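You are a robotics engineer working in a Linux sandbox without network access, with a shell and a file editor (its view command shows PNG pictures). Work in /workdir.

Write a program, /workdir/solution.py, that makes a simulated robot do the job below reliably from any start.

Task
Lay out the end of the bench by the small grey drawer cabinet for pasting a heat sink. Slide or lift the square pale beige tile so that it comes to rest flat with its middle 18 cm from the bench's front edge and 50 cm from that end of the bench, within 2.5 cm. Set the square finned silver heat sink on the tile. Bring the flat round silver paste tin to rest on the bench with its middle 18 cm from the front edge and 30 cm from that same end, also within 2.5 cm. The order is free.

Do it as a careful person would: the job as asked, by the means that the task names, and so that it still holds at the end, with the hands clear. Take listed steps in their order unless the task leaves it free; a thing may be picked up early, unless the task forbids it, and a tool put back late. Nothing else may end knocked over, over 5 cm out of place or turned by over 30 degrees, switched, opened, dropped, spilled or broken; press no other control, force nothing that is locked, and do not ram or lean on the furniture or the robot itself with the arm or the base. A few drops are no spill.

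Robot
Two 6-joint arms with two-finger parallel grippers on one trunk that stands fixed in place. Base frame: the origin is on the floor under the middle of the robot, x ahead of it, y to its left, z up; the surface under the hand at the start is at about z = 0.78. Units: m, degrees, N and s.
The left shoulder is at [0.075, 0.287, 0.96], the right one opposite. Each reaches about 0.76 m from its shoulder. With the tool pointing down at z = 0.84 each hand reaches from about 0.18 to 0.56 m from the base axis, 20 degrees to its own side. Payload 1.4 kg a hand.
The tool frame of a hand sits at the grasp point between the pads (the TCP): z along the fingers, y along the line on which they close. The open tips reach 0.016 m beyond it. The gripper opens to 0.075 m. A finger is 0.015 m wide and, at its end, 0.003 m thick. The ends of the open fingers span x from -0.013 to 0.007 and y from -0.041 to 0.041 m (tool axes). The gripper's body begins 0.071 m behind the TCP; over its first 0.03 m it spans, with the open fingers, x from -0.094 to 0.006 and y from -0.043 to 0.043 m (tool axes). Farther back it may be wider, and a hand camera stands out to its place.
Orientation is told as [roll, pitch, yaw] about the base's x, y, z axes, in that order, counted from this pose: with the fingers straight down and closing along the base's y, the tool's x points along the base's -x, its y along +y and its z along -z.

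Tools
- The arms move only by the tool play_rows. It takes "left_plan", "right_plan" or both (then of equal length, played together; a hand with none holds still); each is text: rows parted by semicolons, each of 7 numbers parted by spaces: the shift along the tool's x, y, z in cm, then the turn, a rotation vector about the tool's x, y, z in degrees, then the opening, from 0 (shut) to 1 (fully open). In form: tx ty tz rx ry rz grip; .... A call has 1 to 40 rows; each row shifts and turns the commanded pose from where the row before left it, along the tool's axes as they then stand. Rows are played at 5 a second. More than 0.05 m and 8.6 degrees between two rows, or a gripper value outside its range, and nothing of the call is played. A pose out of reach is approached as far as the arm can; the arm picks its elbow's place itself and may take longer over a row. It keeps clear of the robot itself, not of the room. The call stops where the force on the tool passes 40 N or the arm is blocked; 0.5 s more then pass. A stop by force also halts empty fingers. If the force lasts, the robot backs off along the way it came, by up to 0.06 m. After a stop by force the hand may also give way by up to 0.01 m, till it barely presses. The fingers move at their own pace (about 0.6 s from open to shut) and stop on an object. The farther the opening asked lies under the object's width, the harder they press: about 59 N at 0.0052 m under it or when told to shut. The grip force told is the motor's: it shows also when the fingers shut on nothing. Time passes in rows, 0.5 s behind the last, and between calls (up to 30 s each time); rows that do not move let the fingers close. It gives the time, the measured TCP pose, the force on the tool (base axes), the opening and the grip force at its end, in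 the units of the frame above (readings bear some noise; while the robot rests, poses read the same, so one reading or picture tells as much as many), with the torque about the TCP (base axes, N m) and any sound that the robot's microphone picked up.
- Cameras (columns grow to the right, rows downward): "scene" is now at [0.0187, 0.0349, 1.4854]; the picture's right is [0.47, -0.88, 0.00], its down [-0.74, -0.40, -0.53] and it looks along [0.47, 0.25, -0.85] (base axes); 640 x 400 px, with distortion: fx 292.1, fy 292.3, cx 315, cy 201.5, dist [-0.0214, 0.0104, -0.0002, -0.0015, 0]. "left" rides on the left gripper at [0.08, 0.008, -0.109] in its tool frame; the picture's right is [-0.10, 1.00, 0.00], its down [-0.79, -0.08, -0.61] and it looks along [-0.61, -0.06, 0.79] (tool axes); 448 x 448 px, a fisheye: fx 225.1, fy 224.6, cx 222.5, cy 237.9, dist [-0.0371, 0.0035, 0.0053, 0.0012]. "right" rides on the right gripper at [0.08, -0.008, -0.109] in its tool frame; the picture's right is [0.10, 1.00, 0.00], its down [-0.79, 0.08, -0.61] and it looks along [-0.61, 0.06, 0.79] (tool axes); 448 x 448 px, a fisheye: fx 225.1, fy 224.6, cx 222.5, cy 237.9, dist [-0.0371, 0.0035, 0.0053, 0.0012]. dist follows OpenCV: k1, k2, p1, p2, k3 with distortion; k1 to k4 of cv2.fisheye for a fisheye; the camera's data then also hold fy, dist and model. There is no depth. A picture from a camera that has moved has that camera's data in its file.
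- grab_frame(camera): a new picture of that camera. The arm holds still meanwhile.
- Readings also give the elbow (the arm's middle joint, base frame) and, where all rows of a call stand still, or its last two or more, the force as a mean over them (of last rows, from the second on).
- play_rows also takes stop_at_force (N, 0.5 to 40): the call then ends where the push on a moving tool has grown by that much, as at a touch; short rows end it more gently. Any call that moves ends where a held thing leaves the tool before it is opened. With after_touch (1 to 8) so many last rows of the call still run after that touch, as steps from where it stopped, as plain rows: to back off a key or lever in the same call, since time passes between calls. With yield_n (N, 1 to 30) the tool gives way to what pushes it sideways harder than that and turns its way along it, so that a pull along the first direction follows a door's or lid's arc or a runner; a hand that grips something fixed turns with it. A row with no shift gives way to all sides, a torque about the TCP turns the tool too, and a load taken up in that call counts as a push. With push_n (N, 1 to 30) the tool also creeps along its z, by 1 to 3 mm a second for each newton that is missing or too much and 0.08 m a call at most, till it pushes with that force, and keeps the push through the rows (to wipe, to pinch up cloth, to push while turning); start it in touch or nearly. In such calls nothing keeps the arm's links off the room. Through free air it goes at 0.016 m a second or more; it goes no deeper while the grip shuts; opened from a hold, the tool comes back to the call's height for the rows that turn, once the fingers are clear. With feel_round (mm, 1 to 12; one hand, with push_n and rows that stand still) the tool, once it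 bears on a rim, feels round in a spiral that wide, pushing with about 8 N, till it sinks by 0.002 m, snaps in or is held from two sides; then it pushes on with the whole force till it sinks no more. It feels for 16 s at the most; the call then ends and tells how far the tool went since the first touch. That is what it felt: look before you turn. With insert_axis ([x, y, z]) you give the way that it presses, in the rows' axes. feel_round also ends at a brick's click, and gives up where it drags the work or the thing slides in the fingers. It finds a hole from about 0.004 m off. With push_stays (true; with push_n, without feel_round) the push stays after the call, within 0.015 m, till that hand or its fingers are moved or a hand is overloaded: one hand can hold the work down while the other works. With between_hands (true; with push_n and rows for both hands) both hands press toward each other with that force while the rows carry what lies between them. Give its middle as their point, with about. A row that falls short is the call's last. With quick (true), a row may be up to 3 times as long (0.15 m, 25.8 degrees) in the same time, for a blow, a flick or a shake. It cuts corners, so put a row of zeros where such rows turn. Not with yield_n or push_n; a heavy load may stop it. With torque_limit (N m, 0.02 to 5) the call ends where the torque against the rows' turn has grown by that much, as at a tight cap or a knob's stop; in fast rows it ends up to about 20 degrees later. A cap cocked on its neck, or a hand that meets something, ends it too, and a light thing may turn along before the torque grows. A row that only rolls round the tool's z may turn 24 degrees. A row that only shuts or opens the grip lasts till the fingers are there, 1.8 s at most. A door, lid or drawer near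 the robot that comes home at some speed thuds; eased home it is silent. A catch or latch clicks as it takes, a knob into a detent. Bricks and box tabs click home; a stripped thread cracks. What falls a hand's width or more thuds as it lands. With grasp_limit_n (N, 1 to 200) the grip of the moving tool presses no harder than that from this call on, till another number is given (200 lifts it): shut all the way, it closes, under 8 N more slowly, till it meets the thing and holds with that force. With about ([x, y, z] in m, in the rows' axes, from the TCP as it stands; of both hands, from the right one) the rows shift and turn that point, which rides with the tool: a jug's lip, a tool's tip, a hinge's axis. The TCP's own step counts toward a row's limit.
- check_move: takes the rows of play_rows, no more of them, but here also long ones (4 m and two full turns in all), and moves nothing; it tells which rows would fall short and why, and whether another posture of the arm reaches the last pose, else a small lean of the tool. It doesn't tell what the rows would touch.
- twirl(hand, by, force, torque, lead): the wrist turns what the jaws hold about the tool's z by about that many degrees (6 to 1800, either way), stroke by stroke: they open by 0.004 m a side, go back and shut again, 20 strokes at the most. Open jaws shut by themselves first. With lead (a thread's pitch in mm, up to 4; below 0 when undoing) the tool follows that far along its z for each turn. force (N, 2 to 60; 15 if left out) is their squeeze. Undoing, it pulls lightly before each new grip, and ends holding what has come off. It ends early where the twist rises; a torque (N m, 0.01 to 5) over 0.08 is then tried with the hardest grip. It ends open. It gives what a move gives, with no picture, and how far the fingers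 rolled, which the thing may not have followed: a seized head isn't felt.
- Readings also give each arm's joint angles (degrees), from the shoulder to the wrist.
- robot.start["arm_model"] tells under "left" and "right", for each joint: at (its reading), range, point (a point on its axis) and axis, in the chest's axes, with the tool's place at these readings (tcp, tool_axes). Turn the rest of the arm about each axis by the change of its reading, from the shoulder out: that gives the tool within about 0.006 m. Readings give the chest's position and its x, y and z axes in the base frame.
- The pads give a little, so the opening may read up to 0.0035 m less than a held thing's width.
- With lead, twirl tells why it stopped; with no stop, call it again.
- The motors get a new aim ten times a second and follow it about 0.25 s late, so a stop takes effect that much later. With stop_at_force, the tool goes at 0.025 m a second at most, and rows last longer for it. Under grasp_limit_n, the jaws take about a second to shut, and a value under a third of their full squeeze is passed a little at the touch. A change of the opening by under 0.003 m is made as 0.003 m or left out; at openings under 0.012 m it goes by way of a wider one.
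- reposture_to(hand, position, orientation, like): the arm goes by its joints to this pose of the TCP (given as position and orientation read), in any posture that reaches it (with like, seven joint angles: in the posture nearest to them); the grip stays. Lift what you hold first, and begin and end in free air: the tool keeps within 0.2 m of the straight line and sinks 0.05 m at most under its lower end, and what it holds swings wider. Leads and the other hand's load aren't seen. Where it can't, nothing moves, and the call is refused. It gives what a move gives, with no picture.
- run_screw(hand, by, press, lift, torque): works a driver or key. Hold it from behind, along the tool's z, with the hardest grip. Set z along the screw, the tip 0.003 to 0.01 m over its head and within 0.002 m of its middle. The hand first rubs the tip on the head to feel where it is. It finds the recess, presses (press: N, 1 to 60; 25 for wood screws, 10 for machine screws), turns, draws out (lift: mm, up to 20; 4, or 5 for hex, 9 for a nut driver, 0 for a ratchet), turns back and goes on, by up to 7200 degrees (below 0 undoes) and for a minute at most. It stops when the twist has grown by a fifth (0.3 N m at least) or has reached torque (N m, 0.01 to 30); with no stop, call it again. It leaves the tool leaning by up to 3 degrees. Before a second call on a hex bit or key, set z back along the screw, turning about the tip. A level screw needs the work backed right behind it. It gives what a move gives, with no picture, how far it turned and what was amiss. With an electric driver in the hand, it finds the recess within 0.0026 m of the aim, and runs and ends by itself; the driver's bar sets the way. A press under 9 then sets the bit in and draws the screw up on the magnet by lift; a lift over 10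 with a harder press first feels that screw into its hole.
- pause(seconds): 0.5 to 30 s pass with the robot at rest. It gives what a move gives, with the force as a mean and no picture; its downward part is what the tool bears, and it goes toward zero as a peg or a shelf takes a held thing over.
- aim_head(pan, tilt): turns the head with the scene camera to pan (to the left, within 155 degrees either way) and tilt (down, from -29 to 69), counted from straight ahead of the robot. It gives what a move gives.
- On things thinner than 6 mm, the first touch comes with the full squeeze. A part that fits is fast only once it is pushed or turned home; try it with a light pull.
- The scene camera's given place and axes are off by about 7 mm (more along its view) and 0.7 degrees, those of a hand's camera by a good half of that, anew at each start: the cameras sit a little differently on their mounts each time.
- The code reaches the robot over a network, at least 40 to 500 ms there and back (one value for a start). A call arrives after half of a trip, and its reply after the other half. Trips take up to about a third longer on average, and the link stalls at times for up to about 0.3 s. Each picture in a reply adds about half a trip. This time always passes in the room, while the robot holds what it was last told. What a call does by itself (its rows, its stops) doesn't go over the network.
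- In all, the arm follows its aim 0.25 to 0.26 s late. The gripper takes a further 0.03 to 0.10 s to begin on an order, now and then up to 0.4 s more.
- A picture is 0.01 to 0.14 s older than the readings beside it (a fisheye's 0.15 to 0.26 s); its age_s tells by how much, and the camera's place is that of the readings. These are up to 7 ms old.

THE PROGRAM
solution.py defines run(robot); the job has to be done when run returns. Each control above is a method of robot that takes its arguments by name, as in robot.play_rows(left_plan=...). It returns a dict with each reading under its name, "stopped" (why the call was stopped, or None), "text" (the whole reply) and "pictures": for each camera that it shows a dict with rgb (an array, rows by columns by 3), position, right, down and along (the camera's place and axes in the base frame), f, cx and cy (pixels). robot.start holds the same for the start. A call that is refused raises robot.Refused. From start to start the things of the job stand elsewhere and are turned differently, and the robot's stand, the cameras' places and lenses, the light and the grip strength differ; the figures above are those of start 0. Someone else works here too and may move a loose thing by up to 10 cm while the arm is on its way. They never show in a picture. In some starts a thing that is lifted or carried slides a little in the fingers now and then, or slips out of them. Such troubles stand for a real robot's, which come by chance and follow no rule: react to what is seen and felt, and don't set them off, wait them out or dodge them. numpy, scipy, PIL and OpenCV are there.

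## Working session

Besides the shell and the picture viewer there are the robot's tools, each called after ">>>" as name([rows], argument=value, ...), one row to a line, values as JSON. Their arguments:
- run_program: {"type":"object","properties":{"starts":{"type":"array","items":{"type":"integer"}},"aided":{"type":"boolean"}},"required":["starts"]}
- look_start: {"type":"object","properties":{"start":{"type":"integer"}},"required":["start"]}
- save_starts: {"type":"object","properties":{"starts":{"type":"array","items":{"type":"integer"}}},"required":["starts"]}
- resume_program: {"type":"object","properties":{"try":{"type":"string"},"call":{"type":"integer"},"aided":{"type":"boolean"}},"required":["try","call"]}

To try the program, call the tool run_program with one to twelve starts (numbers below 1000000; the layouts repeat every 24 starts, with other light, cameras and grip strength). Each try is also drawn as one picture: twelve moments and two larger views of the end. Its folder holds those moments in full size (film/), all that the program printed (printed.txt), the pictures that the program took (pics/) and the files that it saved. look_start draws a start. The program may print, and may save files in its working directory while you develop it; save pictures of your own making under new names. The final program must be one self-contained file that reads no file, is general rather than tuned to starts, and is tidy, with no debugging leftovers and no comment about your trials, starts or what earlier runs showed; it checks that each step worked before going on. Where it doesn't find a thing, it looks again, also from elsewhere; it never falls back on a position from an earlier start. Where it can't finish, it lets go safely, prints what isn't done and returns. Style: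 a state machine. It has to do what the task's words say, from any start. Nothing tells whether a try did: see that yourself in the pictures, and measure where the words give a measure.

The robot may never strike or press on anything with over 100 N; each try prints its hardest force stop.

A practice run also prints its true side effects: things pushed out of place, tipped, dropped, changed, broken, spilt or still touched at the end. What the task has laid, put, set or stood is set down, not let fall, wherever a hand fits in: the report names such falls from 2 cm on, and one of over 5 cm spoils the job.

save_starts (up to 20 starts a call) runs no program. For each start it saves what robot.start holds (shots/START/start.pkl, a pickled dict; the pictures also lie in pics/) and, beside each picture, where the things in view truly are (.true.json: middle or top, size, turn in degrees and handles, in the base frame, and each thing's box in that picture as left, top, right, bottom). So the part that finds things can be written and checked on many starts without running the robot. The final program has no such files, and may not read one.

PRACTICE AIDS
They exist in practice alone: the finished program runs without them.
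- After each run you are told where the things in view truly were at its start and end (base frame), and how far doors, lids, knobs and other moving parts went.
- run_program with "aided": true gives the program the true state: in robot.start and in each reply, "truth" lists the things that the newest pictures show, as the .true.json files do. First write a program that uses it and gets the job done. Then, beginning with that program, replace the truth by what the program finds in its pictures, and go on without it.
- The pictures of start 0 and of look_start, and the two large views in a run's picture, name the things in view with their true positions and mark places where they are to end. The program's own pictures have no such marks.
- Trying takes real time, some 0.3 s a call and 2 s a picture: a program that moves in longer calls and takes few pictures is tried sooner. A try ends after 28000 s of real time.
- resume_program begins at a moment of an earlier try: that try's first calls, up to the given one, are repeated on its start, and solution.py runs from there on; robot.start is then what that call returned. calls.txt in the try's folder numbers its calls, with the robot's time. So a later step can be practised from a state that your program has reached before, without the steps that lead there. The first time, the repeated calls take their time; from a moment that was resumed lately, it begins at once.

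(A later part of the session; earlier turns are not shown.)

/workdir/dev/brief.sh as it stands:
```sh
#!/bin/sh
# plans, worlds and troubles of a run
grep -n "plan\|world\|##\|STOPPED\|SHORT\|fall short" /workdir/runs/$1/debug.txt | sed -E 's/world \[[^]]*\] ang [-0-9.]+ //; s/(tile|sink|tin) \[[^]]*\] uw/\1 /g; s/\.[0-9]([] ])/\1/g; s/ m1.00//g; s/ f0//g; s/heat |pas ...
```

```bash
cd /workdir && for s in 37 41 43 46 47; do echo == $s; dev/brief.sh 021_start$s | sed -E 's/\[3[0-9]+ 1[0-9]+\] //; s/ -> \[[^]]*\]/ ->/; s/ lean -?0//'; done; for d in runs/021_*; do awk -v d=$d '/plan Push tile/{if(s)print s; s=d" "$4" "$6" "$7" "$8":"} /^PUSH/{p=1} /^WITHDRAW/{p=0} p&&/move/{for(i=1;i<=NF;i++)if($i=="tipz")s=s" "int($(i+1)+.5)} END{print s}' $d/debug.txt; done | sed 's/runs.021_//'
```

```text
== 37
5: sink [212 50] y77 m0.98 tin [216 150] y0 tile [85 230] y82
6: plan Push tile right yaw 110 tilt 16 -> [180 500]
9:## Trouble in approach: the tile seems to have been moved
15: sink [212 50] y77 m0.98 tin [216 150] y0 tile [72 287] y82
16: plan Push tile right yaw 118 tilt 8 -> [180 500]
67: sink [212 50] y77 m0.98 tin [216 150] y0 tile [176 491] y76
68: plan Push tile right yaw 112 tilt 8 -> [180 500]
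98: sink [212 50] y77 m0.98 tin [216 150] y0 tile [177 494] y75
99: plan Carry sink left yaw -13 tilt 44 -> [177 494]
130: tin [216 150] y0 tile [178 494] y75 m0.58 sink [179 492] y48 f8 m0.47
131: plan Carry tin left yaw -30 tilt 30 -> [180 300]
153: tin [186 292] y0 tile [178 494] y75 m0.60 sink [179 492] y48 f8 m0.47
154: plan Carry tin left yaw -90 tilt 30 -> [180 300]
176: tin [179 299] y0 tile [178 494] y75 m0.60 sink [179 492] y48 f8 m0.47
== 41
6: sink [247 38] y20 m0.97 tin [287 196] y0 tile [204 320] y-0
7: plan Push tile right yaw 62 tilt 40 -> [125 471]
59: sink [247 38] y20 m0.97 tin [287 196] y0 tile [125 462] y7
60: plan Push tile right yaw -35 tilt 24 -> [180 500]
91: sink [247 38] y20 m0.97 tin [287 196] y0 tile [179 499] y7
92: plan Carry sink left yaw 20 tilt 40 -> [80 320]
117: sink [91 305] y19 tin [287 196] y0 tile [179 499] y7
118: plan Carry sink right yaw 19 tilt 20 -> [179 499]
147: tin [287 196] y0 tile [179 500] y7 m0.60 sink [181 500] y7 f8 m0.45
148: plan Carry tin left yaw 20 tilt 44 -> [180 300]
172: tin [181 294] y0 tile [179 499] y7 m0.60 sink [182 500] y7 f8 m0.45
== 43
5: sink [261 91] y6 tin [229 228] y0 tile [110 239] y33
6: plan Push tile right yaw 105 tilt 24 -> [180 500]
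72: sink [261 91] y6 tin [229 228] y0 tile [169 486] y49
73: plan Push tile right yaw 127 tilt 8 -> [180 500]
103: sink [261 91] y6 tin [229 228] y0 tile [174 495] y43
104: plan Carry sink left yaw 6 tilt 48 -> [174 495]
134: tin [229 228] y0 tile [174 495] y43 m0.79 sink [173 496] y43 f8 m0.45
135: plan Carry tin left yaw -60 tilt 20 -> [180 300]
157: tin [184 294] y0 tile [174 495] y43 m0.79 sink [173 496] y43 f8 m0.45
== 46
5: sink [239 67] y26 tin [202 174] y0 tile [79 287] y43
6: plan Push tile right yaw 115 tilt 16 -> [180 500]
9:## Trouble in approach: the tile seems to have been moved
15: sink [239 68] y26 tin [202 174] y0 tile [107 379] y44
16: plan Push tile right yaw 121 tilt 8 -> [180 500]
58: sink [239 67] y26 tin [202 174] y0 tile [174 491] y31
59: plan Push tile right yaw 125 tilt 8 -> [180 500]
91: sink [239 68] y26 tin [202 174] y0 tile [177 494] y33
92: plan Carry sink left yaw 26 tilt 44 -> [177 494]
119: sink [180 533] y34 f8 m0.66 tin [202 174] y0 tile [177 494] y33 m0.67
120: plan Carry sink right yaw 34 tilt 10 -> [177 494]
123:## Trouble in approach: the tile isn't where it was
129: sink [180 533] y34 f8 m0.66 tin [202 174] y0 tile [177 494] y33 m0.67
130: plan Carry sink right yaw -56 tilt 10 -> [177 494]
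150: STOPPED ['head pan, tilt: [5.0, 60]', 'stopped in row 3 (right hand): the held thing left the tool; the commanded pose is now the measured one']
151:## Trouble in carry: stopped in row 3 (right hand): the held thing left the tool; the commanded pose is now the measured one
158: sink [185 513] y37 f8 m0.66 tin [202 174] y0 tile [177 494] y33 m0.77
159: plan Carry sink right yaw 37 tilt 10 -> [177 494]
194: tin [202 174] y0 tile [178 494] y33 m0.62 sink [177 493] y31 f8 m0.50
195: plan Carry tin left yaw -40 tilt 20 -> [180 300]
216: tin [182 296] y0 tile [178 494] y33 m0.65 sink [177 493] y31 f8 m0.50
== 47
5: sink [195 61] y-0 tin [285 215] y0 tile [136 293] y20
6: plan Push tile right yaw 102 tilt 24 -> [180 500]
62: sink [195 61] y-0 tin [285 215] y0 tile [172 488] y12
63: plan Push tile right yaw 122 tilt 8 -> [180 500]
96: sink [195 61] y-0 tin [285 215] y0 tile [178 494] y10
97: plan Carry sink left yaw -0 tilt 44 -> [178 494]
103:## Trouble in approach: the sink seems to have been moved
110: sink [120 68] y0 tin [285 215] y0 tile [178 494] y10
111: plan Carry sink left yaw 0 tilt 44 -> [178 494]
138: tin [285 215] y0 tile [177 494] y10 m0.69 sink [178 498] y30 f8 m0.46
139: plan Carry tin left yaw 20 tilt 40 -> [180 300]
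164: tin [184 301] y0 tile [177 494] y10 m0.69 sink [178 498] y30 f8 m0.46
start37 right 110 tilt 16:
start37 right 118 tilt 8: 3 3 3 2 2 2 2 2 2 2 2 3
start37 right 112 tilt 8: 3 2 2 2 3
start41 right 62 tilt 40: 3 7 13 2 3 6 7 14 2 2 2 2 1 2 6
start41 right -35 tilt 24: 2 3 3 3 2
start43 right 105 tilt 24: 4 3 6 12 3 3 1 2 2 1 2 2 2 2 2 3 3
start43 right 127 tilt 8: 3 3 3 3 3
start44 right 134 tilt -0: 2 2 2 1 1 2 3 3 2
start45 right 90 tilt 32: 2 8 13 3 2 4 5 3 2 3 2 2 2 2 4
start46 right 115 tilt 16:
start46 right 121 tilt 8: 3 2 3 3 3 3 4 5
start46 right 125 tilt 8: 2 2 3 4
start47 right 102 tilt 24: 3 7 15 2 3 3 2 4 3 4 2 2 2 6
start47 right 122 tilt 8: 3 2 3 3 2 2
```

```bash
cd /workdir; ls; ls dev; wc -l src/*.py; cat build.sh
```

```text
build.sh
dev
pics
runs
shots
solution.py
src
start0
tab.py
v
base.py
brief.sh
cam.py
clutter.pkl
debug.py
e1.py
e2.py
e3.py
e4.py
e5.py
e6.py
exp1.py
lib.py
ov.py
show.sh
simarm.py
t1.py
t10.py
t11.py
t12.py
t13.py
t14.py
t15.py
t16.py
t17.py
t18.py
t19.py
t2.py
t20.py
t21.py
t22.py
t23.py
t3.py
t4.py
t5.py
t6.py
t7.py
t8.py
t9.py
worlds.py
  113 src/10_head.py
  170 src/20_view.py
   98 src/30_bench.py
  211 src/40_eye.py
  122 src/45_world.py
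   70 src/50_kin.py
  382 src/60_plan.py
  172 src/70_arm.py
  325 src/80_job.py
 1663 total
#!/bin/sh
cd /workdir
if [ "$1" = final ]; then cat src/*.py > solution.py; else (cat src/*.py; sed 's/VERBOSE/0/' dev/debug.py) > solution.py; fi
python3 -c "compile(open('/workdir/solution.py').read(),'s','exec')"
```

```bash
cd /workdir; cat src/10_head.py src/20_view.py src/30_bench.py
```

```text
"""Lay out the end of the bench for pasting a heat sink.

A state machine surveys the bench with the head camera, picks the next step (push the tile, carry the
heat sink, carry the tin), does it under the eye of a hand camera, and surveys again until all is in place.
"""
import copy
import itertools
from dataclasses import dataclass, replace
from enum import Enum

import cv2
import numpy as np
from scipy import ndimage
from scipy.spatial.transform import Rotation

BENCH_Z = 0.78
UP = np.array([0.0, 0.0, 1.0])
HANDS = ("left", "right")


# ---------------------------------------------------------------- geometry

def turn(rotvec):
    return Rotation.from_rotvec(rotvec).as_matrix()


def rotvec(matrix):
    return Rotation.from_matrix(matrix).as_rotvec()


def heading(angle):
    return np.array([np.cos(angle), np.sin(angle)])


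def bearing(vector):
    return float(np.arctan2(vector[1], vector[0]))


def wrap(angle, period=2 * np.pi):
    return (angle + period / 2) % period - period / 2


def at_height(xy, z):
    xy = np.asarray(xy, float)
    return np.concatenate([xy, np.broadcast_to(z, xy.shape[:-1])[..., None]], axis=-1)


def length(vector):
    return np.linalg.norm(vector, axis=-1)


@dataclass(frozen=True)
class Shape:
    name: str
    width: float
    height: float
    is_round: bool
    bevel: float = 0.0

    @property
    def radius(self):
        return self.width / 2 * (1 if self.is_round else np.sqrt(2))


TILE = Shape("tile", 0.100, 0.008, False)
SINK = Shape("heat sink", 0.060, 0.023, False)
TIN = Shape("paste tin", 0.055, 0.018, True, bevel=0.0012)
SHAPES = (TILE, SINK, TIN)
GOALS = {TILE: (0.18, 0.50), TIN: (0.18, 0.30)}  # from the bench's front edge and from its end


@dataclass
class Thing:
    """A thing that lies flat: its middle, its turn and the height of what it rests on."""
    shape: Shape
    xy: np.ndarray
    yaw: float = 0.0
    foot: float = BENCH_Z
    match: float = 0.0

    @property
    def top(self):
        return self.foot + self.shape.height

    def outline(self, count=48):
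        """Points along the outline in the plane, and their outward normals."""
        half = self.shape.width / 2
        if self.shape.is_round:
            normals = heading(np.arange(count) * 2 * np.pi / count).T
            return self.xy + half * normals, normals
        per_side = count // 4
        angles = np.repeat(self.yaw + np.arange(4) * np.pi / 2, per_side)
        along = np.tile(np.linspace(-0.85, 0.85, per_side), 4)[:, None]
        normals = heading(angles).T
        return self.xy + half * (normals + along * heading(angles + np.pi / 2).T), normals

    def corners(self):
        """Points in the plane whose hull is the footprint."""
        count = 12 if self.shape.is_round else 4
        return self.xy + self.shape.radius * heading(self.yaw + (np.arange(count) + 0.5) * 2 * np.pi / count).T

    def block(self):
        """Points whose hull is the whole thing."""
        return np.vstack([at_height(self.corners(), z) for z in (self.foot, self.top)])

    def gap(self, xy):
        """Signed distance of points in the plane from the outline."""
        offset = np.asarray(xy)[..., :2] - self.xy
        if self.shape.is_round:
            return length(offset) - self.shape.width / 2
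        local = np.abs(offset @ np.array([heading(self.yaw), heading(self.yaw + np.pi / 2)]).T)
        local -= self.shape.width / 2
        return length(np.maximum(local, 0)) + np.minimum(local.max(axis=-1), 0)


# ---------------------------------------------------------------- pictures

class View:
    """A picture with the model of the camera that took it."""

    def __init__(self, picture):
        self.rgb = np.asarray(picture["rgb"], np.float32)
        self.grey = cv2.GaussianBlur(self.rgb.mean(axis=2), (0, 0), 0.6)
        self.position = np.array(picture["position"], float)
        axes = np.array([picture["right"], picture["down"], picture["along"]], float).T
        self.axes = Rotation.from_matrix(axes).as_matrix()
        self.focal = np.array([picture["f"], picture.get("fy", picture["f"])])
        self.centre = np.array([picture["cx"], picture["cy"]])
        self.dist = np.array(picture.get("dist", np.zeros(5)), float)
        self.fisheye = picture.get("model") == "fisheye"
        self.usable = np.ones(self.grey.shape, np.float32)

    def project(self, points):
        local = (np.asarray(points) - self.position) @ self.axes
        if self.fisheye:
            radius = np.hypot(local[..., 0], local[..., 1]) + 1e-12
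            angle = np.arctan2(radius, local[..., 2])
            bent = angle * np.polyval([*self.dist[3::-1], 1], angle ** 2)
            return local[..., :2] * (bent / radius)[..., None] * self.focal + self.centre
        depth = np.maximum(local[..., 2], 1e-3)
        x, y = local[..., 0] / depth, local[..., 1] / depth
        k1, k2, p1, p2, k3 = self.dist
        r2 = np.minimum(x * x + y * y, 4.0)
        scale = np.polyval([k3, k2, k1, 1], r2)
        bent = [x * scale + 2 * p1 * x * y + p2 * (r2 + 2 * x * x), y * scale + p1 * (r2 + 2 * y * y) + 2 * p2 * x * y]
        return np.stack(bent, axis=-1) * self.focal + self.centre

    def sample(self, pixels, image=None):
        image = self.grey if image is None else image
        return ndimage.map_coordinates(image, [pixels[..., 1], pixels[..., 0]], order=1, cval=0.0)

    def sees(self, pixels):
        return self.sample(pixels, self.usable) > 0.99

    def without(self, *hulls, margin=2):
        """The same view, with the hulls of these sets of points masked out."""
        hidden = np.zeros(self.grey.shape, np.uint8)
        for hull in hulls:
            cv2.fillConvexPoly(hidden, cv2.convexHull(np.round(self.project(hull)).astype(np.int32)), 1)
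        view = copy.copy(self)
        view.usable = self.usable * ~ndimage.binary_dilation(hidden, iterations=margin)
        return view

    def crossings(self, points, ways):
        """The pixels of edge points, and the edge's normals in the picture, toward its dark side."""
        pixels = self.project(points)
        along = self.project(points + ways[:, 1] * 1e-3) - pixels
        normals = along[:, ::-1] * [1, -1] / (length(along)[:, None] + 1e-12)
        outward = self.project(points + ways[:, 0] * 1e-3) - pixels
        return pixels, normals * np.sign((normals * outward).sum(axis=1))[:, None]

    def edges(self, points, ways, reach):
        """Look across expected edges from bright to dark, up to reach pixels each way.

        Gives the pixel where each edge was found, its normal in the picture and its strength (0 to 1; nan if hidden).
        """
        pixels, normals = self.crossings(points, ways)
        steps = np.arange(-reach - 1, reach + 1.01, 0.5)
        track = pixels[:, None] + steps[:, None] * normals[:, None]
        profile = self.sample(track)
        drop = profile[:, :-4] - profile[:, 4:]
        steps = steps[2:-2]
        best = np.argmax((drop * np.exp(-0.5 * (steps / (1.2 * reach)) ** 2))[:, 1:-1], axis=1) + 1
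        rows = np.arange(len(points))
        before, peak, after = drop[rows, best - 1], drop[rows, best], drop[rows, best + 1]
        fine = np.clip(0.5 * (after - before) / np.maximum(2 * peak - before - after, 1e-6), -1, 1)
        found = pixels + (steps[best] + 0.5 * fine)[:, None] * normals
        seen = self.sees(track[rows, best]) & self.sees(track[rows, best + 4]) & self.sees(pixels)
        strength = np.clip(peak / (0.2 * profile[rows, best + 4] + 6), 0, 1)
        return found, normals, np.where(seen, strength, np.nan)


def rim(xy, normals, z):
    """Edge points at height z, each with the way to its dark side and the way along it."""
    ways = np.stack([at_height(normals, 0.0), at_height(normals[:, ::-1] * [-1, 1], 0.0)], axis=1)
    return at_height(xy, z), ways


def fit_edges(view, model, spread, reaches, start=0.0, slop=0.9):
    """Adjust the parameters of model (likely within spread of zero) till its edges lie on those in view.

    Gives the parameters, the share of the visible edge that was met within slop pixels, and the visible share.
    An edge before a background as bright as the thing itself isn't visible.
    """
    spread = np.asarray(spread, float)
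    params = np.zeros(len(spread)) + start
    for reach in reaches:
        found, normals, strength = view.edges(*model(params), reach)
        strength = np.nan_to_num(strength)

        def misses(p):
            return ((view.project(model(p)[0]) - found) * normals).sum(axis=1)

        miss = misses(params)
        slope = np.stack([(misses(params + 0.01 * step) - miss) / 0.01 for step in np.diag(spread)], axis=1)
        change = np.zeros(len(spread))
        for softness in (reach, reach / 2, reach / 4):
            weight = strength ** 2 / (1 + ((miss + slope @ change) / softness) ** 2)
            change = -np.linalg.solve(slope.T @ (weight[:, None] * slope) + np.eye(len(spread)),
                                      slope.T @ (weight * miss) + params / spread)
        params = params + change * spread
    points, ways = model(params)
    found, normals, strength = view.edges(points, ways, 2 + np.ceil(np.max(slop)))
    pixels = view.project(points)
    met = strength * np.exp(-0.5 * (length(found - pixels) / slop) ** 4)
    seen = ~np.isnan(strength)
    if np.any(met > 0.7):
        inside, outside = (view.sample(pixels + side * normals) for side in (-1.5, 2.5))
        seen &= (met > 0.7) | (np.minimum(inside, outside) < 0.7 * np.median(inside[met > 0.7]))
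    return params, float(met[seen].mean()) if seen.any() else 0.0, float(seen.mean())


class Plan:
    """A grid over the bench; rows run along the base's x, columns along its y."""

    def __init__(self, low, high, cell):
        self.low, self.cell = np.array(low, float), cell
        axes = [np.arange(a, b, cell) for a, b in zip(low, high)]
        self.xy = np.stack(np.meshgrid(*axes, indexing="ij"), axis=-1)

    def index(self, xy):
        index = np.round((np.asarray(xy)[..., :2] - self.low) / self.cell).astype(int)
        return tuple(np.clip(index[..., k], 0, self.xy.shape[k] - 1) for k in (0, 1))


def guesses(view, shape, plan, foot, allowed, count=4, least=0.2):
    """The places on the plan where the picture looks most like the bright top of the shape."""
    pixels = view.project(at_height(plan.xy, foot + shape.height))
    flat = cv2.GaussianBlur(np.log(view.sample(pixels) + 20), (0, 0), 1.0)
    slope = np.stack(np.gradient(flat), axis=-1)
    slope *= ndimage.binary_erosion(view.sees(pixels), iterations=2)[..., None] / (length(slope)[..., None] + 0.04)
    half = int(shape.radius / plan.cell) + 2
    yaws = [0.0] if shape.is_round else np.radians(np.arange(0, 90, 6))
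    scores = np.zeros((len(yaws), *flat.shape), np.float32)
    for score, yaw in zip(scores, yaws):
        xy, normals = Thing(shape, np.zeros(2), yaw).outline(96)
        kernel = np.zeros((2 * half + 1, 2 * half + 1, 2), np.float32)
        np.add.at(kernel, tuple((np.round(xy / plan.cell).astype(int) + half).T), -normals / len(xy))
        for k in (0, 1):
            score += cv2.filter2D(slope[..., k], -1, kernel[..., k], borderType=cv2.BORDER_CONSTANT)
    best = scores.max(axis=0) * allowed
    things = []
    for _ in range(count):
        cell = np.unravel_index(np.argmax(best), best.shape)
        if best[cell] < least:
            break
        things.append(Thing(shape, plan.xy[cell], yaws[np.argmax(scores[:, cell[0], cell[1]])], foot, best[cell]))
        best[length(plan.xy - plan.xy[cell]) < 0.012] = 0
    return things


def settle(view, guess):
    """Fit a guess to the picture; match tells how well shape and size agree."""
    def placed(p):
        return replace(guess, xy=guess.xy + p[:2], yaw=guess.yaw + p[2])

    def model(p):
        thing = placed(p)
        xy, normals = thing.outline()
        return rim(xy + (p[3] - thing.shape.bevel) * normals, normals, thing.top)

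    params, met, seen = fit_edges(view, model, (0.01, 0.01, 0.2, 0.0004 + guess.shape.bevel / 2), (3, 2, 2))
    return replace(placed(params), match=met * seen)


# ---------------------------------------------------------------- the bench

TRIM_WIDTH = 0.0036


@dataclass
class Bench:
    """The bench's front corner at the cabinet's end, and the ways into and along the bench from there.

    cabinet holds how far the cabinet's near side is from the front edge, and its drawer face from the end.
    """
    corner: np.ndarray
    inward: np.ndarray
    along: np.ndarray
    cabinet: tuple = None

    def place(self, from_front, from_end):
        return self.corner + np.multiply.outer(from_front, self.inward) + np.multiply.outer(from_end, self.along)

    def measure(self, xy):
        """Distances of points from the front edge and from the end."""
        offset = np.asarray(xy)[..., :2] - self.corner
        return offset @ self.inward, offset @ self.along


def trim_strength(view, xy, inward):
    """How clearly the thin bright trim of the dark bench top runs through these points (0 to 1)."""
    def grey(shift):
        return view.sample(view.project(at_height(xy + shift * inward, BENCH_Z)))

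    trim, mat, beyond = grey(0.0), np.maximum(grey(0.008), grey(0.016)), grey(-0.008)
    return np.clip(np.minimum(trim - mat, 2 * (trim - beyond)) / (0.6 * mat + 20), 0, 1)


def find_trim(view, origin, inward_angle, angles, offsets, span):
    """The best straight run of trim, as a point on it and its inward normal; None if there is none."""
    best = (0.0, None, None)
    for angle in inward_angle + angles:
        inward, along = heading(angle), heading(angle - np.pi / 2)
        xy = origin + offsets[:, None, None] * inward + span[:, None] * along
        score = trim_strength(view, xy, inward).mean(axis=1)
        if score.max() > best[0]:
            best = (score.max(), xy[np.argmax(score)], inward)
    score, xy, inward = best
    if score < 0.3:
        return None
    shifts = np.linspace(-0.008, 0.008, 33)
    profile = view.sample(view.project(at_height(xy[:, None] + shifts[:, None] * inward, BENCH_Z)))
    weight = np.maximum(profile - (0.6 * profile.max(axis=1) + 0.4 * profile.min(axis=1))[:, None], 1e-6)
    xy = xy + (weight @ shifts / weight.sum(axis=1))[:, None] * inward
    xy = xy[trim_strength(view, xy, inward) > 0.3]
    if len(xy) < 12:
        return None
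    line = cv2.fitLine((xy * 1000).astype(np.float32), cv2.DIST_HUBER, 1.0, 0.01, 0.001).ravel().astype(float)
    normal = np.array([-line[1], line[0]])
    return line[2:] / 1000, normal * np.sign(normal @ inward)


def find_cabinet(view, bench):
    """The cabinet stands where the end's trim stops and a lighter wall rises from the bench top."""
    def shade(from_front, from_end, z):
        from_front, from_end, z = np.broadcast_arrays(from_front, from_end, z)
        pixels = view.project(at_height(bench.place(from_front, from_end), z))
        return np.where(view.sees(pixels), np.log(view.sample(pixels) + 10), np.nan)

    depths = np.arange(0.16, 0.48, 0.002)
    across = np.linspace(0.015, 0.13, 24)
    rise = shade(depths[:, None] + 0.005, across, BENCH_Z) - shade(depths[:, None] - 0.005, across, BENCH_Z)
    trim = trim_strength(view, bench.place(depths, np.full_like(depths, TRIM_WIDTH / 2)), bench.along)
    trim[np.isnan(shade(depths, 0.01, BENCH_Z))] = 0.5
    trim_stops = np.convolve(np.pad(trim, 15, mode="edge"), np.sign(np.arange(-15, 16)) / 15, mode="valid")
    score = np.nan_to_num(np.tanh(rise / 0.15)).mean(axis=1) + trim_stops
    if score.max() < 0.5:
        return None
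    depth = depths[np.argmax(score)]
    widths = np.arange(0.08, 0.30, 0.002)
    heights = BENCH_Z + np.linspace(0.03, 0.22, 40)
    step = shade(depth, widths[:, None] + 0.002, heights) - shade(depth, widths[:, None] - 0.002, heights)
    edge = np.nan_to_num(np.tanh(np.abs(step) / 0.12)).mean(axis=1)
    return depth, widths[np.argmax(edge > 0.7 * edge.max())] + 0.004


def find_bench(view):
    front = find_trim(view, np.zeros(2), 0.0, np.radians(np.arange(-20, 20.1, 0.5)),
                      np.arange(0.14, 0.50, 0.002), np.linspace(-0.22, 0.35, 90))
    if front is None:
        return None
    on_front, inward = front
    along = heading(bearing(inward) - np.pi / 2)
    end = find_trim(view, on_front, bearing(along), np.radians(np.arange(-4, 4.1, 0.5)),
                    np.arange(-0.75, -0.15, 0.002), -np.linspace(0.01, 0.28, 70))
    if end is None:
        return None
    on_end, end_normal = end
    corner = np.linalg.solve([inward, end_normal], [inward @ on_front, end_normal @ on_end])
    return Bench(corner - (inward + along) * TRIM_WIDTH / 2, inward, along)
```

```bash
cd /workdir; cat src/40_eye.py src/45_world.py src/50_kin.py
```

```text
# ---------------------------------------------------------------- the hand cameras

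FULL_OPENING = 0.075
FINGER_INNER_EDGE = np.array([[-0.0046, 0.0375, 0.016], [-0.0186, 0.0375, 0.0], [-0.0377, 0.0375, -0.03]])
FINGER_OUTER_EDGE = np.array([[0.005, 0.0411, 0.016], [0.005, 0.0467, -0.012], [0.005, 0.0562, -0.034],
                              [0.005, 0.0618, -0.048]])
FINGER_ROOT = np.array([[0.005, 0.064, -0.066], [-0.055, 0.064, -0.066], [-0.055, 0.0375, -0.05]])


@dataclass
class Pose:
    position: np.ndarray
    axes: np.ndarray

    def apply(self, points):
        return self.position + np.asarray(points) @ self.axes.T

    def local(self, points):
        return (np.asarray(points) - self.position) @ self.axes

    def shifted(self, shift):
        return Pose(self.position + shift, self.axes)

    def spun(self, angle, pivot):
        """This pose, turned about the vertical through a point."""
        spin = turn(UP * angle)
        return Pose(pivot + spin @ (self.position - pivot), spin @ self.axes)


def finger(points, side, opening):
    """Points of the fully open finger, moved to the given side and opening."""
    return (points - [0, (FULL_OPENING - opening) / 2, 0]) * [1, side, 1]


def finger_edges(opening):
    points, ways = [], []
    for side, (edge, dark) in itertools.product((1, -1), ((FINGER_INNER_EDGE, (1, 0, 0)),
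                                                          (FINGER_OUTER_EDGE, (0, -1, 0)))):
        edge = finger(edge, side, opening)
        for start, end in zip(edge, edge[1:]):
            points += [start + share * (end - start) for share in np.linspace(0.1, 0.9, 7)]
            ways += [[np.multiply(dark, [1, side, 1]), (end - start) / length(end - start)]] * 7
    return np.array(points), np.array(ways)


class Eye:
    """A hand camera; its true seat on the gripper is learnt from where it sees the open fingers."""

    def __init__(self):
        self.seat, self.certainty = np.zeros(6), 0.5

    def view(self, picture, read, opening):
        """The picture in the tool's frame, with the gripper itself masked out."""
        view = View(picture)
        view.position = read.axes.T @ (view.position - read.position)
        view.axes = read.axes.T @ view.axes
        if opening > FULL_OPENING - 0.002 and self.certainty < 0.9:
            self.learn_seat(view, opening)
        view.position, view.axes = view.position + self.seat[:3], turn(self.seat[3:]) @ view.axes
        hull = np.vstack([FINGER_INNER_EDGE, FINGER_OUTER_EDGE, FINGER_ROOT])
        body = np.array(list(itertools.product((0.008, -0.09), np.linspace(-0.07, 0.07, 5), (-0.062, -0.2))))
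        rows, columns = np.indices(view.grey.shape)
        view.usable *= np.hypot(columns - view.centre[0], rows - view.centre[1]) < view.focal[0]
        return view.without(finger(hull, 1, opening), finger(hull, -1, opening), body)

    def learn_seat(self, view, opening):
        points, ways = finger_edges(opening)
        shifts = np.array(list(itertools.product(np.arange(-0.014, 0.0141, 0.002), repeat=3)))[:, None]
        across = ways[:, 0] * [0.0045, 0.0015, 0]
        bright, dark = (view.sample(view.project(points + sign * across - shifts)) + 8 for sign in (-1, 1))
        rough = shifts[np.argmax(np.tanh(4 * np.log(bright / dark)).mean(axis=1)), 0]

        def model(p):
            return (points - rough - p[:3] - view.position) @ turn(p[3:]) + view.position, ways

        params, met, _ = fit_edges(view, model, [0.004] * 3 + [0.005] * 3, (4, 3, 2, 2))
        if met > self.certainty:
            self.seat, self.certainty = np.concatenate([rough + params[:3], params[3:]]), met


def mounted(view, pose):
    """A view given in the tool's frame, as it stands in the room when the tool is at pose."""
    placed = copy.copy(view)
    placed.position, placed.axes = pose.apply(view.position), pose.axes @ view.axes
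    return placed


def thing_edges(thing):
    """A mark: edge points, their ways, and by how much the light may make each seem farther in or out."""
    xy, normals = thing.outline()
    return *rim(xy - thing.shape.bevel * normals, normals, thing.top), np.full(len(xy), 2 * thing.shape.bevel)


def bench_edges(bench):
    """The inner sides of the trim along the front and along the end, as marks."""
    front = bench.place(np.full(40, TRIM_WIDTH), np.linspace(0.02, 0.7, 40))
    end = bench.place(np.linspace(0.02, bench.cabinet[0] - 0.03, 24), np.full(24, TRIM_WIDTH))
    return [(*rim(xy, np.tile(normal, (len(xy), 1)), BENCH_Z), np.zeros(len(xy)))
            for xy, normal in ((front, bench.inward), (end, bench.along))]


def fit_pose(view, pose, marks, reaches, shift, tilt, yaw, height=None):
    """The tool's pose from which the edges in marks lie where the hand camera sees them.

    shift, tilt and yaw tell how far from pose it is likely to be; height is its likeliest height.
    """
    points, ways, slack = (np.concatenate(part) for part in zip(*marks))
    likely = at_height(pose.position[:2], pose.position[2] if height is None else height)

    def model(p):
        spin = turn(p[3:6])
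        return (points + p[6] * slack[:, None] * ways[:, 0] - likely - p[:3]) @ spin + pose.position, ways @ spin

    placed = mounted(view, pose)
    slop = 0.9 + 0.4 * slack * view.focal[0] / length(points - placed.position)
    params, met, seen = fit_edges(placed, model, [shift, shift, shift / 2, tilt, tilt, yaw, 1.0], reaches,
                                  np.pad(pose.position - likely, (0, 4)), slop)
    return Pose(likely + params[:3], turn(params[3:6]) @ pose.axes), met, seen


def agreement(view, pose, mark):
    """The share of a mark's visible edge that lies where it should, and the share that is visible."""
    return fit_pose(view, pose, [mark], (3, 2), 0.0006, 0.001, 0.001)[1:]


def sight_thing(view, pose, thing, window, tilt=0.003):
    """The tool's pose relative to a thing that is expected within window of where it should appear."""
    plan = Plan(thing.xy - window - thing.shape.radius - 0.01, thing.xy + window + thing.shape.radius + 0.01, 0.0015)
    near = length(plan.xy - thing.xy) < window
    starts = [(np.inf, pose)]
    for rise in np.arange(-3, 4) * min(window / 5, 0.006):
        for guess in guesses(mounted(view, pose), thing.shape, plan, thing.foot + rise, near, count=2):
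            twist = 0.0 if thing.shape.is_round else wrap(thing.yaw - guess.yaw, np.pi / 2)
            spin = turn(UP * np.clip(twist, -0.2, 0.2))
            position = at_height(thing.xy, thing.top) + spin @ (pose.position - at_height(guess.xy, guess.top))
            starts.append((guess.match, Pose(position, spin @ pose.axes)))
    best, best_score = None, 0.0
    for _, start in sorted(starts, key=lambda item: -item[0])[:6]:
        fitted, met, seen = fit_pose(view, start, [thing_edges(thing)], (6, 4, 3, 2, 2), window / 4, tilt,
                                     0.003 if thing.shape.is_round else 0.06, pose.position[2])
        if length(rotvec(fitted.axes @ pose.axes.T)) > 0.25 or abs(fitted.position[2] - pose.position[2]) > 0.03:
            continue
        if met > 0.72 and seen > 0.35 and met * seen > best_score:
            best, best_score = fitted, met * seen
    return best


def same_range(view, pose, fitted, thing):
    """A bevelled thing's size in the picture tells little of its distance: keep that as it is from pose."""
    if not thing.shape.bevel:
        return fitted
    ray = at_height(thing.xy, thing.top) - fitted.apply(view.position)
    return fitted.shifted(ray * (ray @ (pose.position - fitted.position)) / (ray @ ray))


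def likely_turns(view, pose, rough, pivot, marks, count=4):
    """Poses that see the pivot as rough does, turned a little from pose so that the marks come near edges."""
    points, ways, _ = (np.concatenate(part) for part in zip(*marks))
    normals = mounted(view, rough).crossings(points, ways)[1]
    spins = np.radians(list(itertools.product(np.arange(-7.5, 7.6, 1.5), repeat=3)))
    axes = turn(spins) @ pose.axes
    pixels = view.project((points - pivot) @ axes + rough.local(pivot))
    score = 0.0
    for size in (3, 7):
        bright = view.sample(pixels - size / 2 * normals, ndimage.maximum_filter(view.grey, size))
        dark = view.sample(pixels + size / 2 * normals, ndimage.minimum_filter(view.grey, size))
        score += (np.clip((bright - dark) / (0.6 * dark + 25), 0, 1) * view.sees(pixels)).sum(axis=1)
    score -= 300 * length(spins) ** 2
    poses = []
    for _ in range(count):
        best = np.argmax(score)
        poses.append(Pose(pivot - axes[best] @ rough.local(pivot), axes[best]))
        score[length(spins - spins[best]) < 0.05] = -np.inf
    return poses


def sight(view, pose, thing, marks, window):
    """The tool's pose on the map, from the thing and from other marks in view.

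    Gives the pose (None if the thing isn't there) and whether the other marks bear it out.
    """
    rough = sight_thing(view, pose, thing, window, tilt=0.03)
    if rough is None:
        return None, False
    own, fits = thing_edges(thing), []
    for start in likely_turns(view, pose, rough, at_height(thing.xy, thing.top), [own, *marks]):
        fitted = fit_pose(view, start, [own, own, *marks], (7, 5, 4, 3, 2), 0.012, 0.03, 0.03)[0]
        fits.append((np.array([agreement(view, fitted, mark) for mark in [own, *marks]]).T, fitted))
    (met, seen), fitted = max(fits, key=lambda fit: fit[0][0] @ fit[0][1])
    met, seen = met[1:], seen[1:]
    if met @ seen < 0.4 * seen.sum() or np.any((seen > 0.8) & (met < 0.3)):
        return rough, seen.sum() < 0.5
    close = fit_pose(view, fitted, [own], (4, 3, 2, 2), 0.004, 0.003, 0.003)[0]
    return same_range(view, fitted, close, thing), True


def has_slid(view, grasp, thing):
    """Whether a thing that was taken at the pose grasp now hangs clearly lower in the fingers."""
    drops = np.arange(0.0, 0.023, 0.002)
    fits = np.array([np.prod(fit_pose(view, grasp.shifted(UP * drop), [thing_edges(thing)], (4, 3, 2),
                                      0.001, 0.005, 0.005)[1:]) for drop in drops])
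    return fits[drops > 0.007].max() > max(1.5 * fits[drops < 0.005].max(), 0.2)


def sight_again(view, pose, thing):
    """A small correction of the tool's pose by a thing that was sighted just before; None if it has gone."""
    fitted = sight_thing(view, pose, thing, 0.02)
    fitted = fitted and same_range(view, pose, fitted, thing)
    return fitted if fitted and length(fitted.position - pose.position) < 0.01 else None


# ---------------------------------------------------------------- what stands on the bench

GOOD_MATCH = 0.72
CLUTTER_HEIGHT = 0.05
PULL_SET_BACK, PULL_DEPTH, PULL_LOWEST = 0.02, 0.018, 0.03


def prism_gap(flat_gap, height_gap):
    return np.where((flat_gap > 0) & (height_gap > 0), np.hypot(flat_gap, height_gap), np.maximum(flat_gap, height_gap))


def candidates(view, shape, bench):
    """Where the shape may be lying on the bench, the likeliest first."""
    plan = Plan(bench.place(0.0, 0.85) - 0.12, bench.place(0.45, 0.0) + 0.1, 0.002)
    from_front, from_end = bench.measure(plan.xy)
    allowed = (from_front > -0.02) & (from_front < 0.45) & (from_end > -0.01)
    found = [settle(view, guess) for guess in guesses(view, shape, plan, BENCH_Z, allowed)]
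    return sorted(found, key=lambda thing: -thing.match)


def sink_on(view, tile):
    """The heat sink on this tile, or None. On the bright tile only the sides that face the camera may show."""
    corners = at_height(tile.corners(), tile.top)
    view = view.without(*zip(corners, np.roll(corners, 1, axis=0)))
    plan = Plan(tile.xy - 0.13, tile.xy + 0.13, 0.002)
    near = tile.gap(plan.xy) < SINK.width / 2
    found = [settle(view, guess) for guess in guesses(view, SINK, plan, tile.top, near, least=0.12)]
    return max((sink for sink in found if sink.match > 0.18), key=lambda sink: sink.match, default=None)


def riders_on(view, tile, things):
    """What rests on the tile, if only in part; things holds what seems to lie on the bench."""
    riders = {}
    for shape, thing in things.items():
        if min(tile.gap(thing.corners()).min(), thing.gap(tile.corners()).min()) < -0.005:
            ray = at_height(thing.xy, thing.top) - view.position
            riders[shape] = replace(thing, xy=thing.xy + ray[:2] * TILE.height / ray[2], foot=tile.top)
    if (SINK in riders or SINK not in things) and (sink := sink_on(view, tile)):
        riders[SINK] = sink
    return riders


def find_things(view, bench):
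    things = {}
    for shape in (SINK, TIN):
        things.update({shape: thing for thing in candidates(view, shape, bench)[:1] if thing.match > GOOD_MATCH})
    for tile in candidates(view, TILE, bench):
        riders = riders_on(view, tile, things) if tile.match > 0.4 else {}
        if riders:
            tile = settle(view.without(*(rider.block() for rider in riders.values())), tile)
        if tile.match > (0.45 if riders else GOOD_MATCH):
            return {**things, TILE: tile, **riders}
    return things


class Clutter:
    """Everything else that lies on the dark bench top, as a map of the distance from it."""

    def __init__(self, view, bench, things):
        self.plan = Plan(bench.place(0.0, 0.9) - 0.12, bench.place(0.55, 0.0) + 0.1, 0.004)
        pixels = view.project(at_height(self.plan.xy, BENCH_Z))
        colour = np.stack([view.sample(pixels, cv2.blur(view.rgb[..., k], (2, 2))) for k in range(3)], axis=-1)
        colour = np.log(colour + 20)
        from_front, from_end = bench.measure(self.plan.xy)
        depth, width = bench.cabinet
        open_top = (from_front > 0.015) & (from_end > 0.015) & ((from_front < depth - 0.01) | (from_end > width + 0.04))
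        open_top &= view.without(*(thing.block() for thing in things.values()), margin=4).sees(pixels)
        colour -= np.median(colour[open_top], axis=0)
        odd = open_top & ((colour.mean(axis=-1) > 0.55) | (np.ptp(colour, axis=-1) > 0.35))
        odd = ndimage.binary_opening(odd, np.ones((2, 2)))
        self.distance = ndimage.distance_transform_edt(~odd) * self.plan.cell

    def gap(self, xy):
        return self.distance[self.plan.index(xy)] - self.plan.cell


@dataclass
class World:
    bench: Bench
    things: dict
    clutter: Clutter

    def moved(self, thing):
        return replace(self, things={**self.things, thing.shape: thing})

    def without(self, *shapes):
        return replace(self, things={shape: thing for shape, thing in self.things.items() if shape not in shapes})

    def riders(self, shape):
        """The things that rest on this one."""
        return [thing for thing in self.things.values() if shape == TILE and thing.foot > BENCH_Z]

    def cabinet_gap(self, points):
        from_front, from_end = self.bench.measure(points)
        depth, width = self.bench.cabinet
        body = prism_gap(depth - from_front, from_end - width)
        pulls = prism_gap(depth + PULL_SET_BACK - from_front, from_end - width - PULL_DEPTH)
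        return np.minimum(body, prism_gap(pulls, BENCH_Z + PULL_LOWEST - points[..., 2]))

    def gap(self, points, but=()):
        """The distance of points from the cabinet, the clutter and the things."""
        gaps = [self.cabinet_gap(points), prism_gap(self.clutter.gap(points), points[..., 2] - BENCH_Z - CLUTTER_HEIGHT)]
        gaps += [prism_gap(thing.gap(points), points[..., 2] - thing.top)
                 for shape, thing in self.things.items() if shape not in but]
        return np.min(gaps, axis=0)

    def marks(self, but=()):
        """The edges by which a hand camera can tell where it is."""
        lying = [thing for shape, thing in self.things.items() if shape not in but and thing.foot == BENCH_Z]
        return [thing_edges(thing) for thing in lying] + bench_edges(self.bench)


def map_bench(view):
    """The world as a picture of the head camera shows it; None if the bench's end or the cabinet isn't found."""
    bench = find_bench(view)
    if bench is None:
        return None
    things = find_things(view, bench)
    bench.cabinet = find_cabinet(view.without(*(thing.block() for thing in things.values())), bench)
    return bench.cabinet and World(bench, things, Clutter(view, bench, things))


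# ---------------------------------------------------------------- the arms' build

TOOL_DOWN = np.diag([-1.0, 1.0, -1.0])


def tool_axes(yaw, tilt, lean=0.0):
    """The fingers point down, tipped forward by tilt and sideways by lean; forward is the heading yaw."""
    return Rotation.from_euler("yxz", [-tilt, lean, yaw]).as_matrix() @ TOOL_DOWN


def read_pose(reply, hand):
    axes = Rotation.from_euler("xyz", reply[f"{hand}_orientation"], degrees=True).as_matrix() @ TOOL_DOWN
    return Pose(np.array(reply[f"{hand}_position"], float), axes)


class Linkage:
    """Closed-form kinematics. Angles: swing, shoulder, elbow, wrist pitch, wrist side, roll."""

    def __init__(self, start, hand):
        model = start["arm_model"][hand]
        used = [0, 1, 3, 4, 5, 6]
        chest = Pose(np.array(start["chest position"]), np.array(start["chest axes"]).T)
        points = chest.apply(np.array(model["point"])[used])
        axes = np.array(model["axis"])[used] @ chest.axes.T
        tool = Pose(chest.apply(model["tcp"]), chest.axes @ np.array(model["tool_axes"]).T)
        wrist = points[5] + axes[5] * ((points[4] - points[5]) @ axes[5])
        self.base = np.array([*points[0, :2], points[1, 2]])
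        self.links = [length(b - a) for a, b in zip([self.base, *points[1:4]], [*points[1:4], wrist])]
        self.wrist = tool.axes.T @ (wrist - tool.position)
        angles = self.angles(tool)
        senses = np.array([np.sign(rotvec(self.pose(angles + step).axes @ self.pose(angles).axes.T) @ axis)
                           for step, axis in zip(0.01 * np.eye(6), axes)])
        travel = np.radians(np.array(model["range"])[used] - np.array(model["at"])[used, None])
        self.limits = np.sort(angles[:, None] + senses[:, None] * travel, axis=1)

    def solve(self, pose):
        """The joint angles for a pose, and the length by which the arm could still stretch."""
        offset, upper, fore, neck = self.links
        wrist = pose.apply(self.wrist) - self.base
        swing = bearing(wrist)
        out, side = at_height(heading(swing), 0.0), at_height(heading(swing + np.pi / 2), 0.0)
        x, _, z = pose.axes.T
        pitch = np.arctan2(z[2], z @ out)
        span = np.array([wrist @ out - offset, wrist[2]]) - neck * heading(pitch)
        bend = -np.arccos(np.clip((span @ span - upper ** 2 - fore ** 2) / (2 * upper * fore), -1, 1))
        shoulder = bearing(span) - np.arctan2(fore * np.sin(bend), upper + fore * np.cos(bend))
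        level = np.sin(pitch) * out - np.cos(pitch) * UP
        roll = np.arctan2(np.cross(level, x) @ z, level @ x)
        angles = [swing, shoulder, bend, pitch - shoulder - bend, np.arcsin(np.clip(z @ side, -1, 1)), roll]
        return np.array(angles), upper + fore - length(span)

    def angles(self, pose):
        return self.solve(pose)[0]

    def pose(self, angles):
        swing, shoulder, bend, flex, aside, roll = angles
        out, side = at_height(heading(swing), 0.0), at_height(heading(swing + np.pi / 2), 0.0)
        ways = [np.cos(a) * out + np.sin(a) * UP for a in np.cumsum([0, shoulder, bend, flex])]
        z = np.cos(aside) * ways[3] + np.sin(aside) * side
        x = turn(z * roll) @ np.cross(side, ways[3])
        axes = np.stack([x, np.cross(z, x), z], axis=1)
        return Pose(self.base + np.array(self.links) @ np.array(ways) - axes @ self.wrist, axes)

    def spare(self, pose):
        """How much reach is left at this pose, in m; a joint near its stop counts 2 mm a degree."""
        angles, stretch = self.solve(pose)
        room = np.minimum(angles - self.limits[:, 0], self.limits[:, 1] - angles).min()
        return min(stretch, 0.002 * np.degrees(room))
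```

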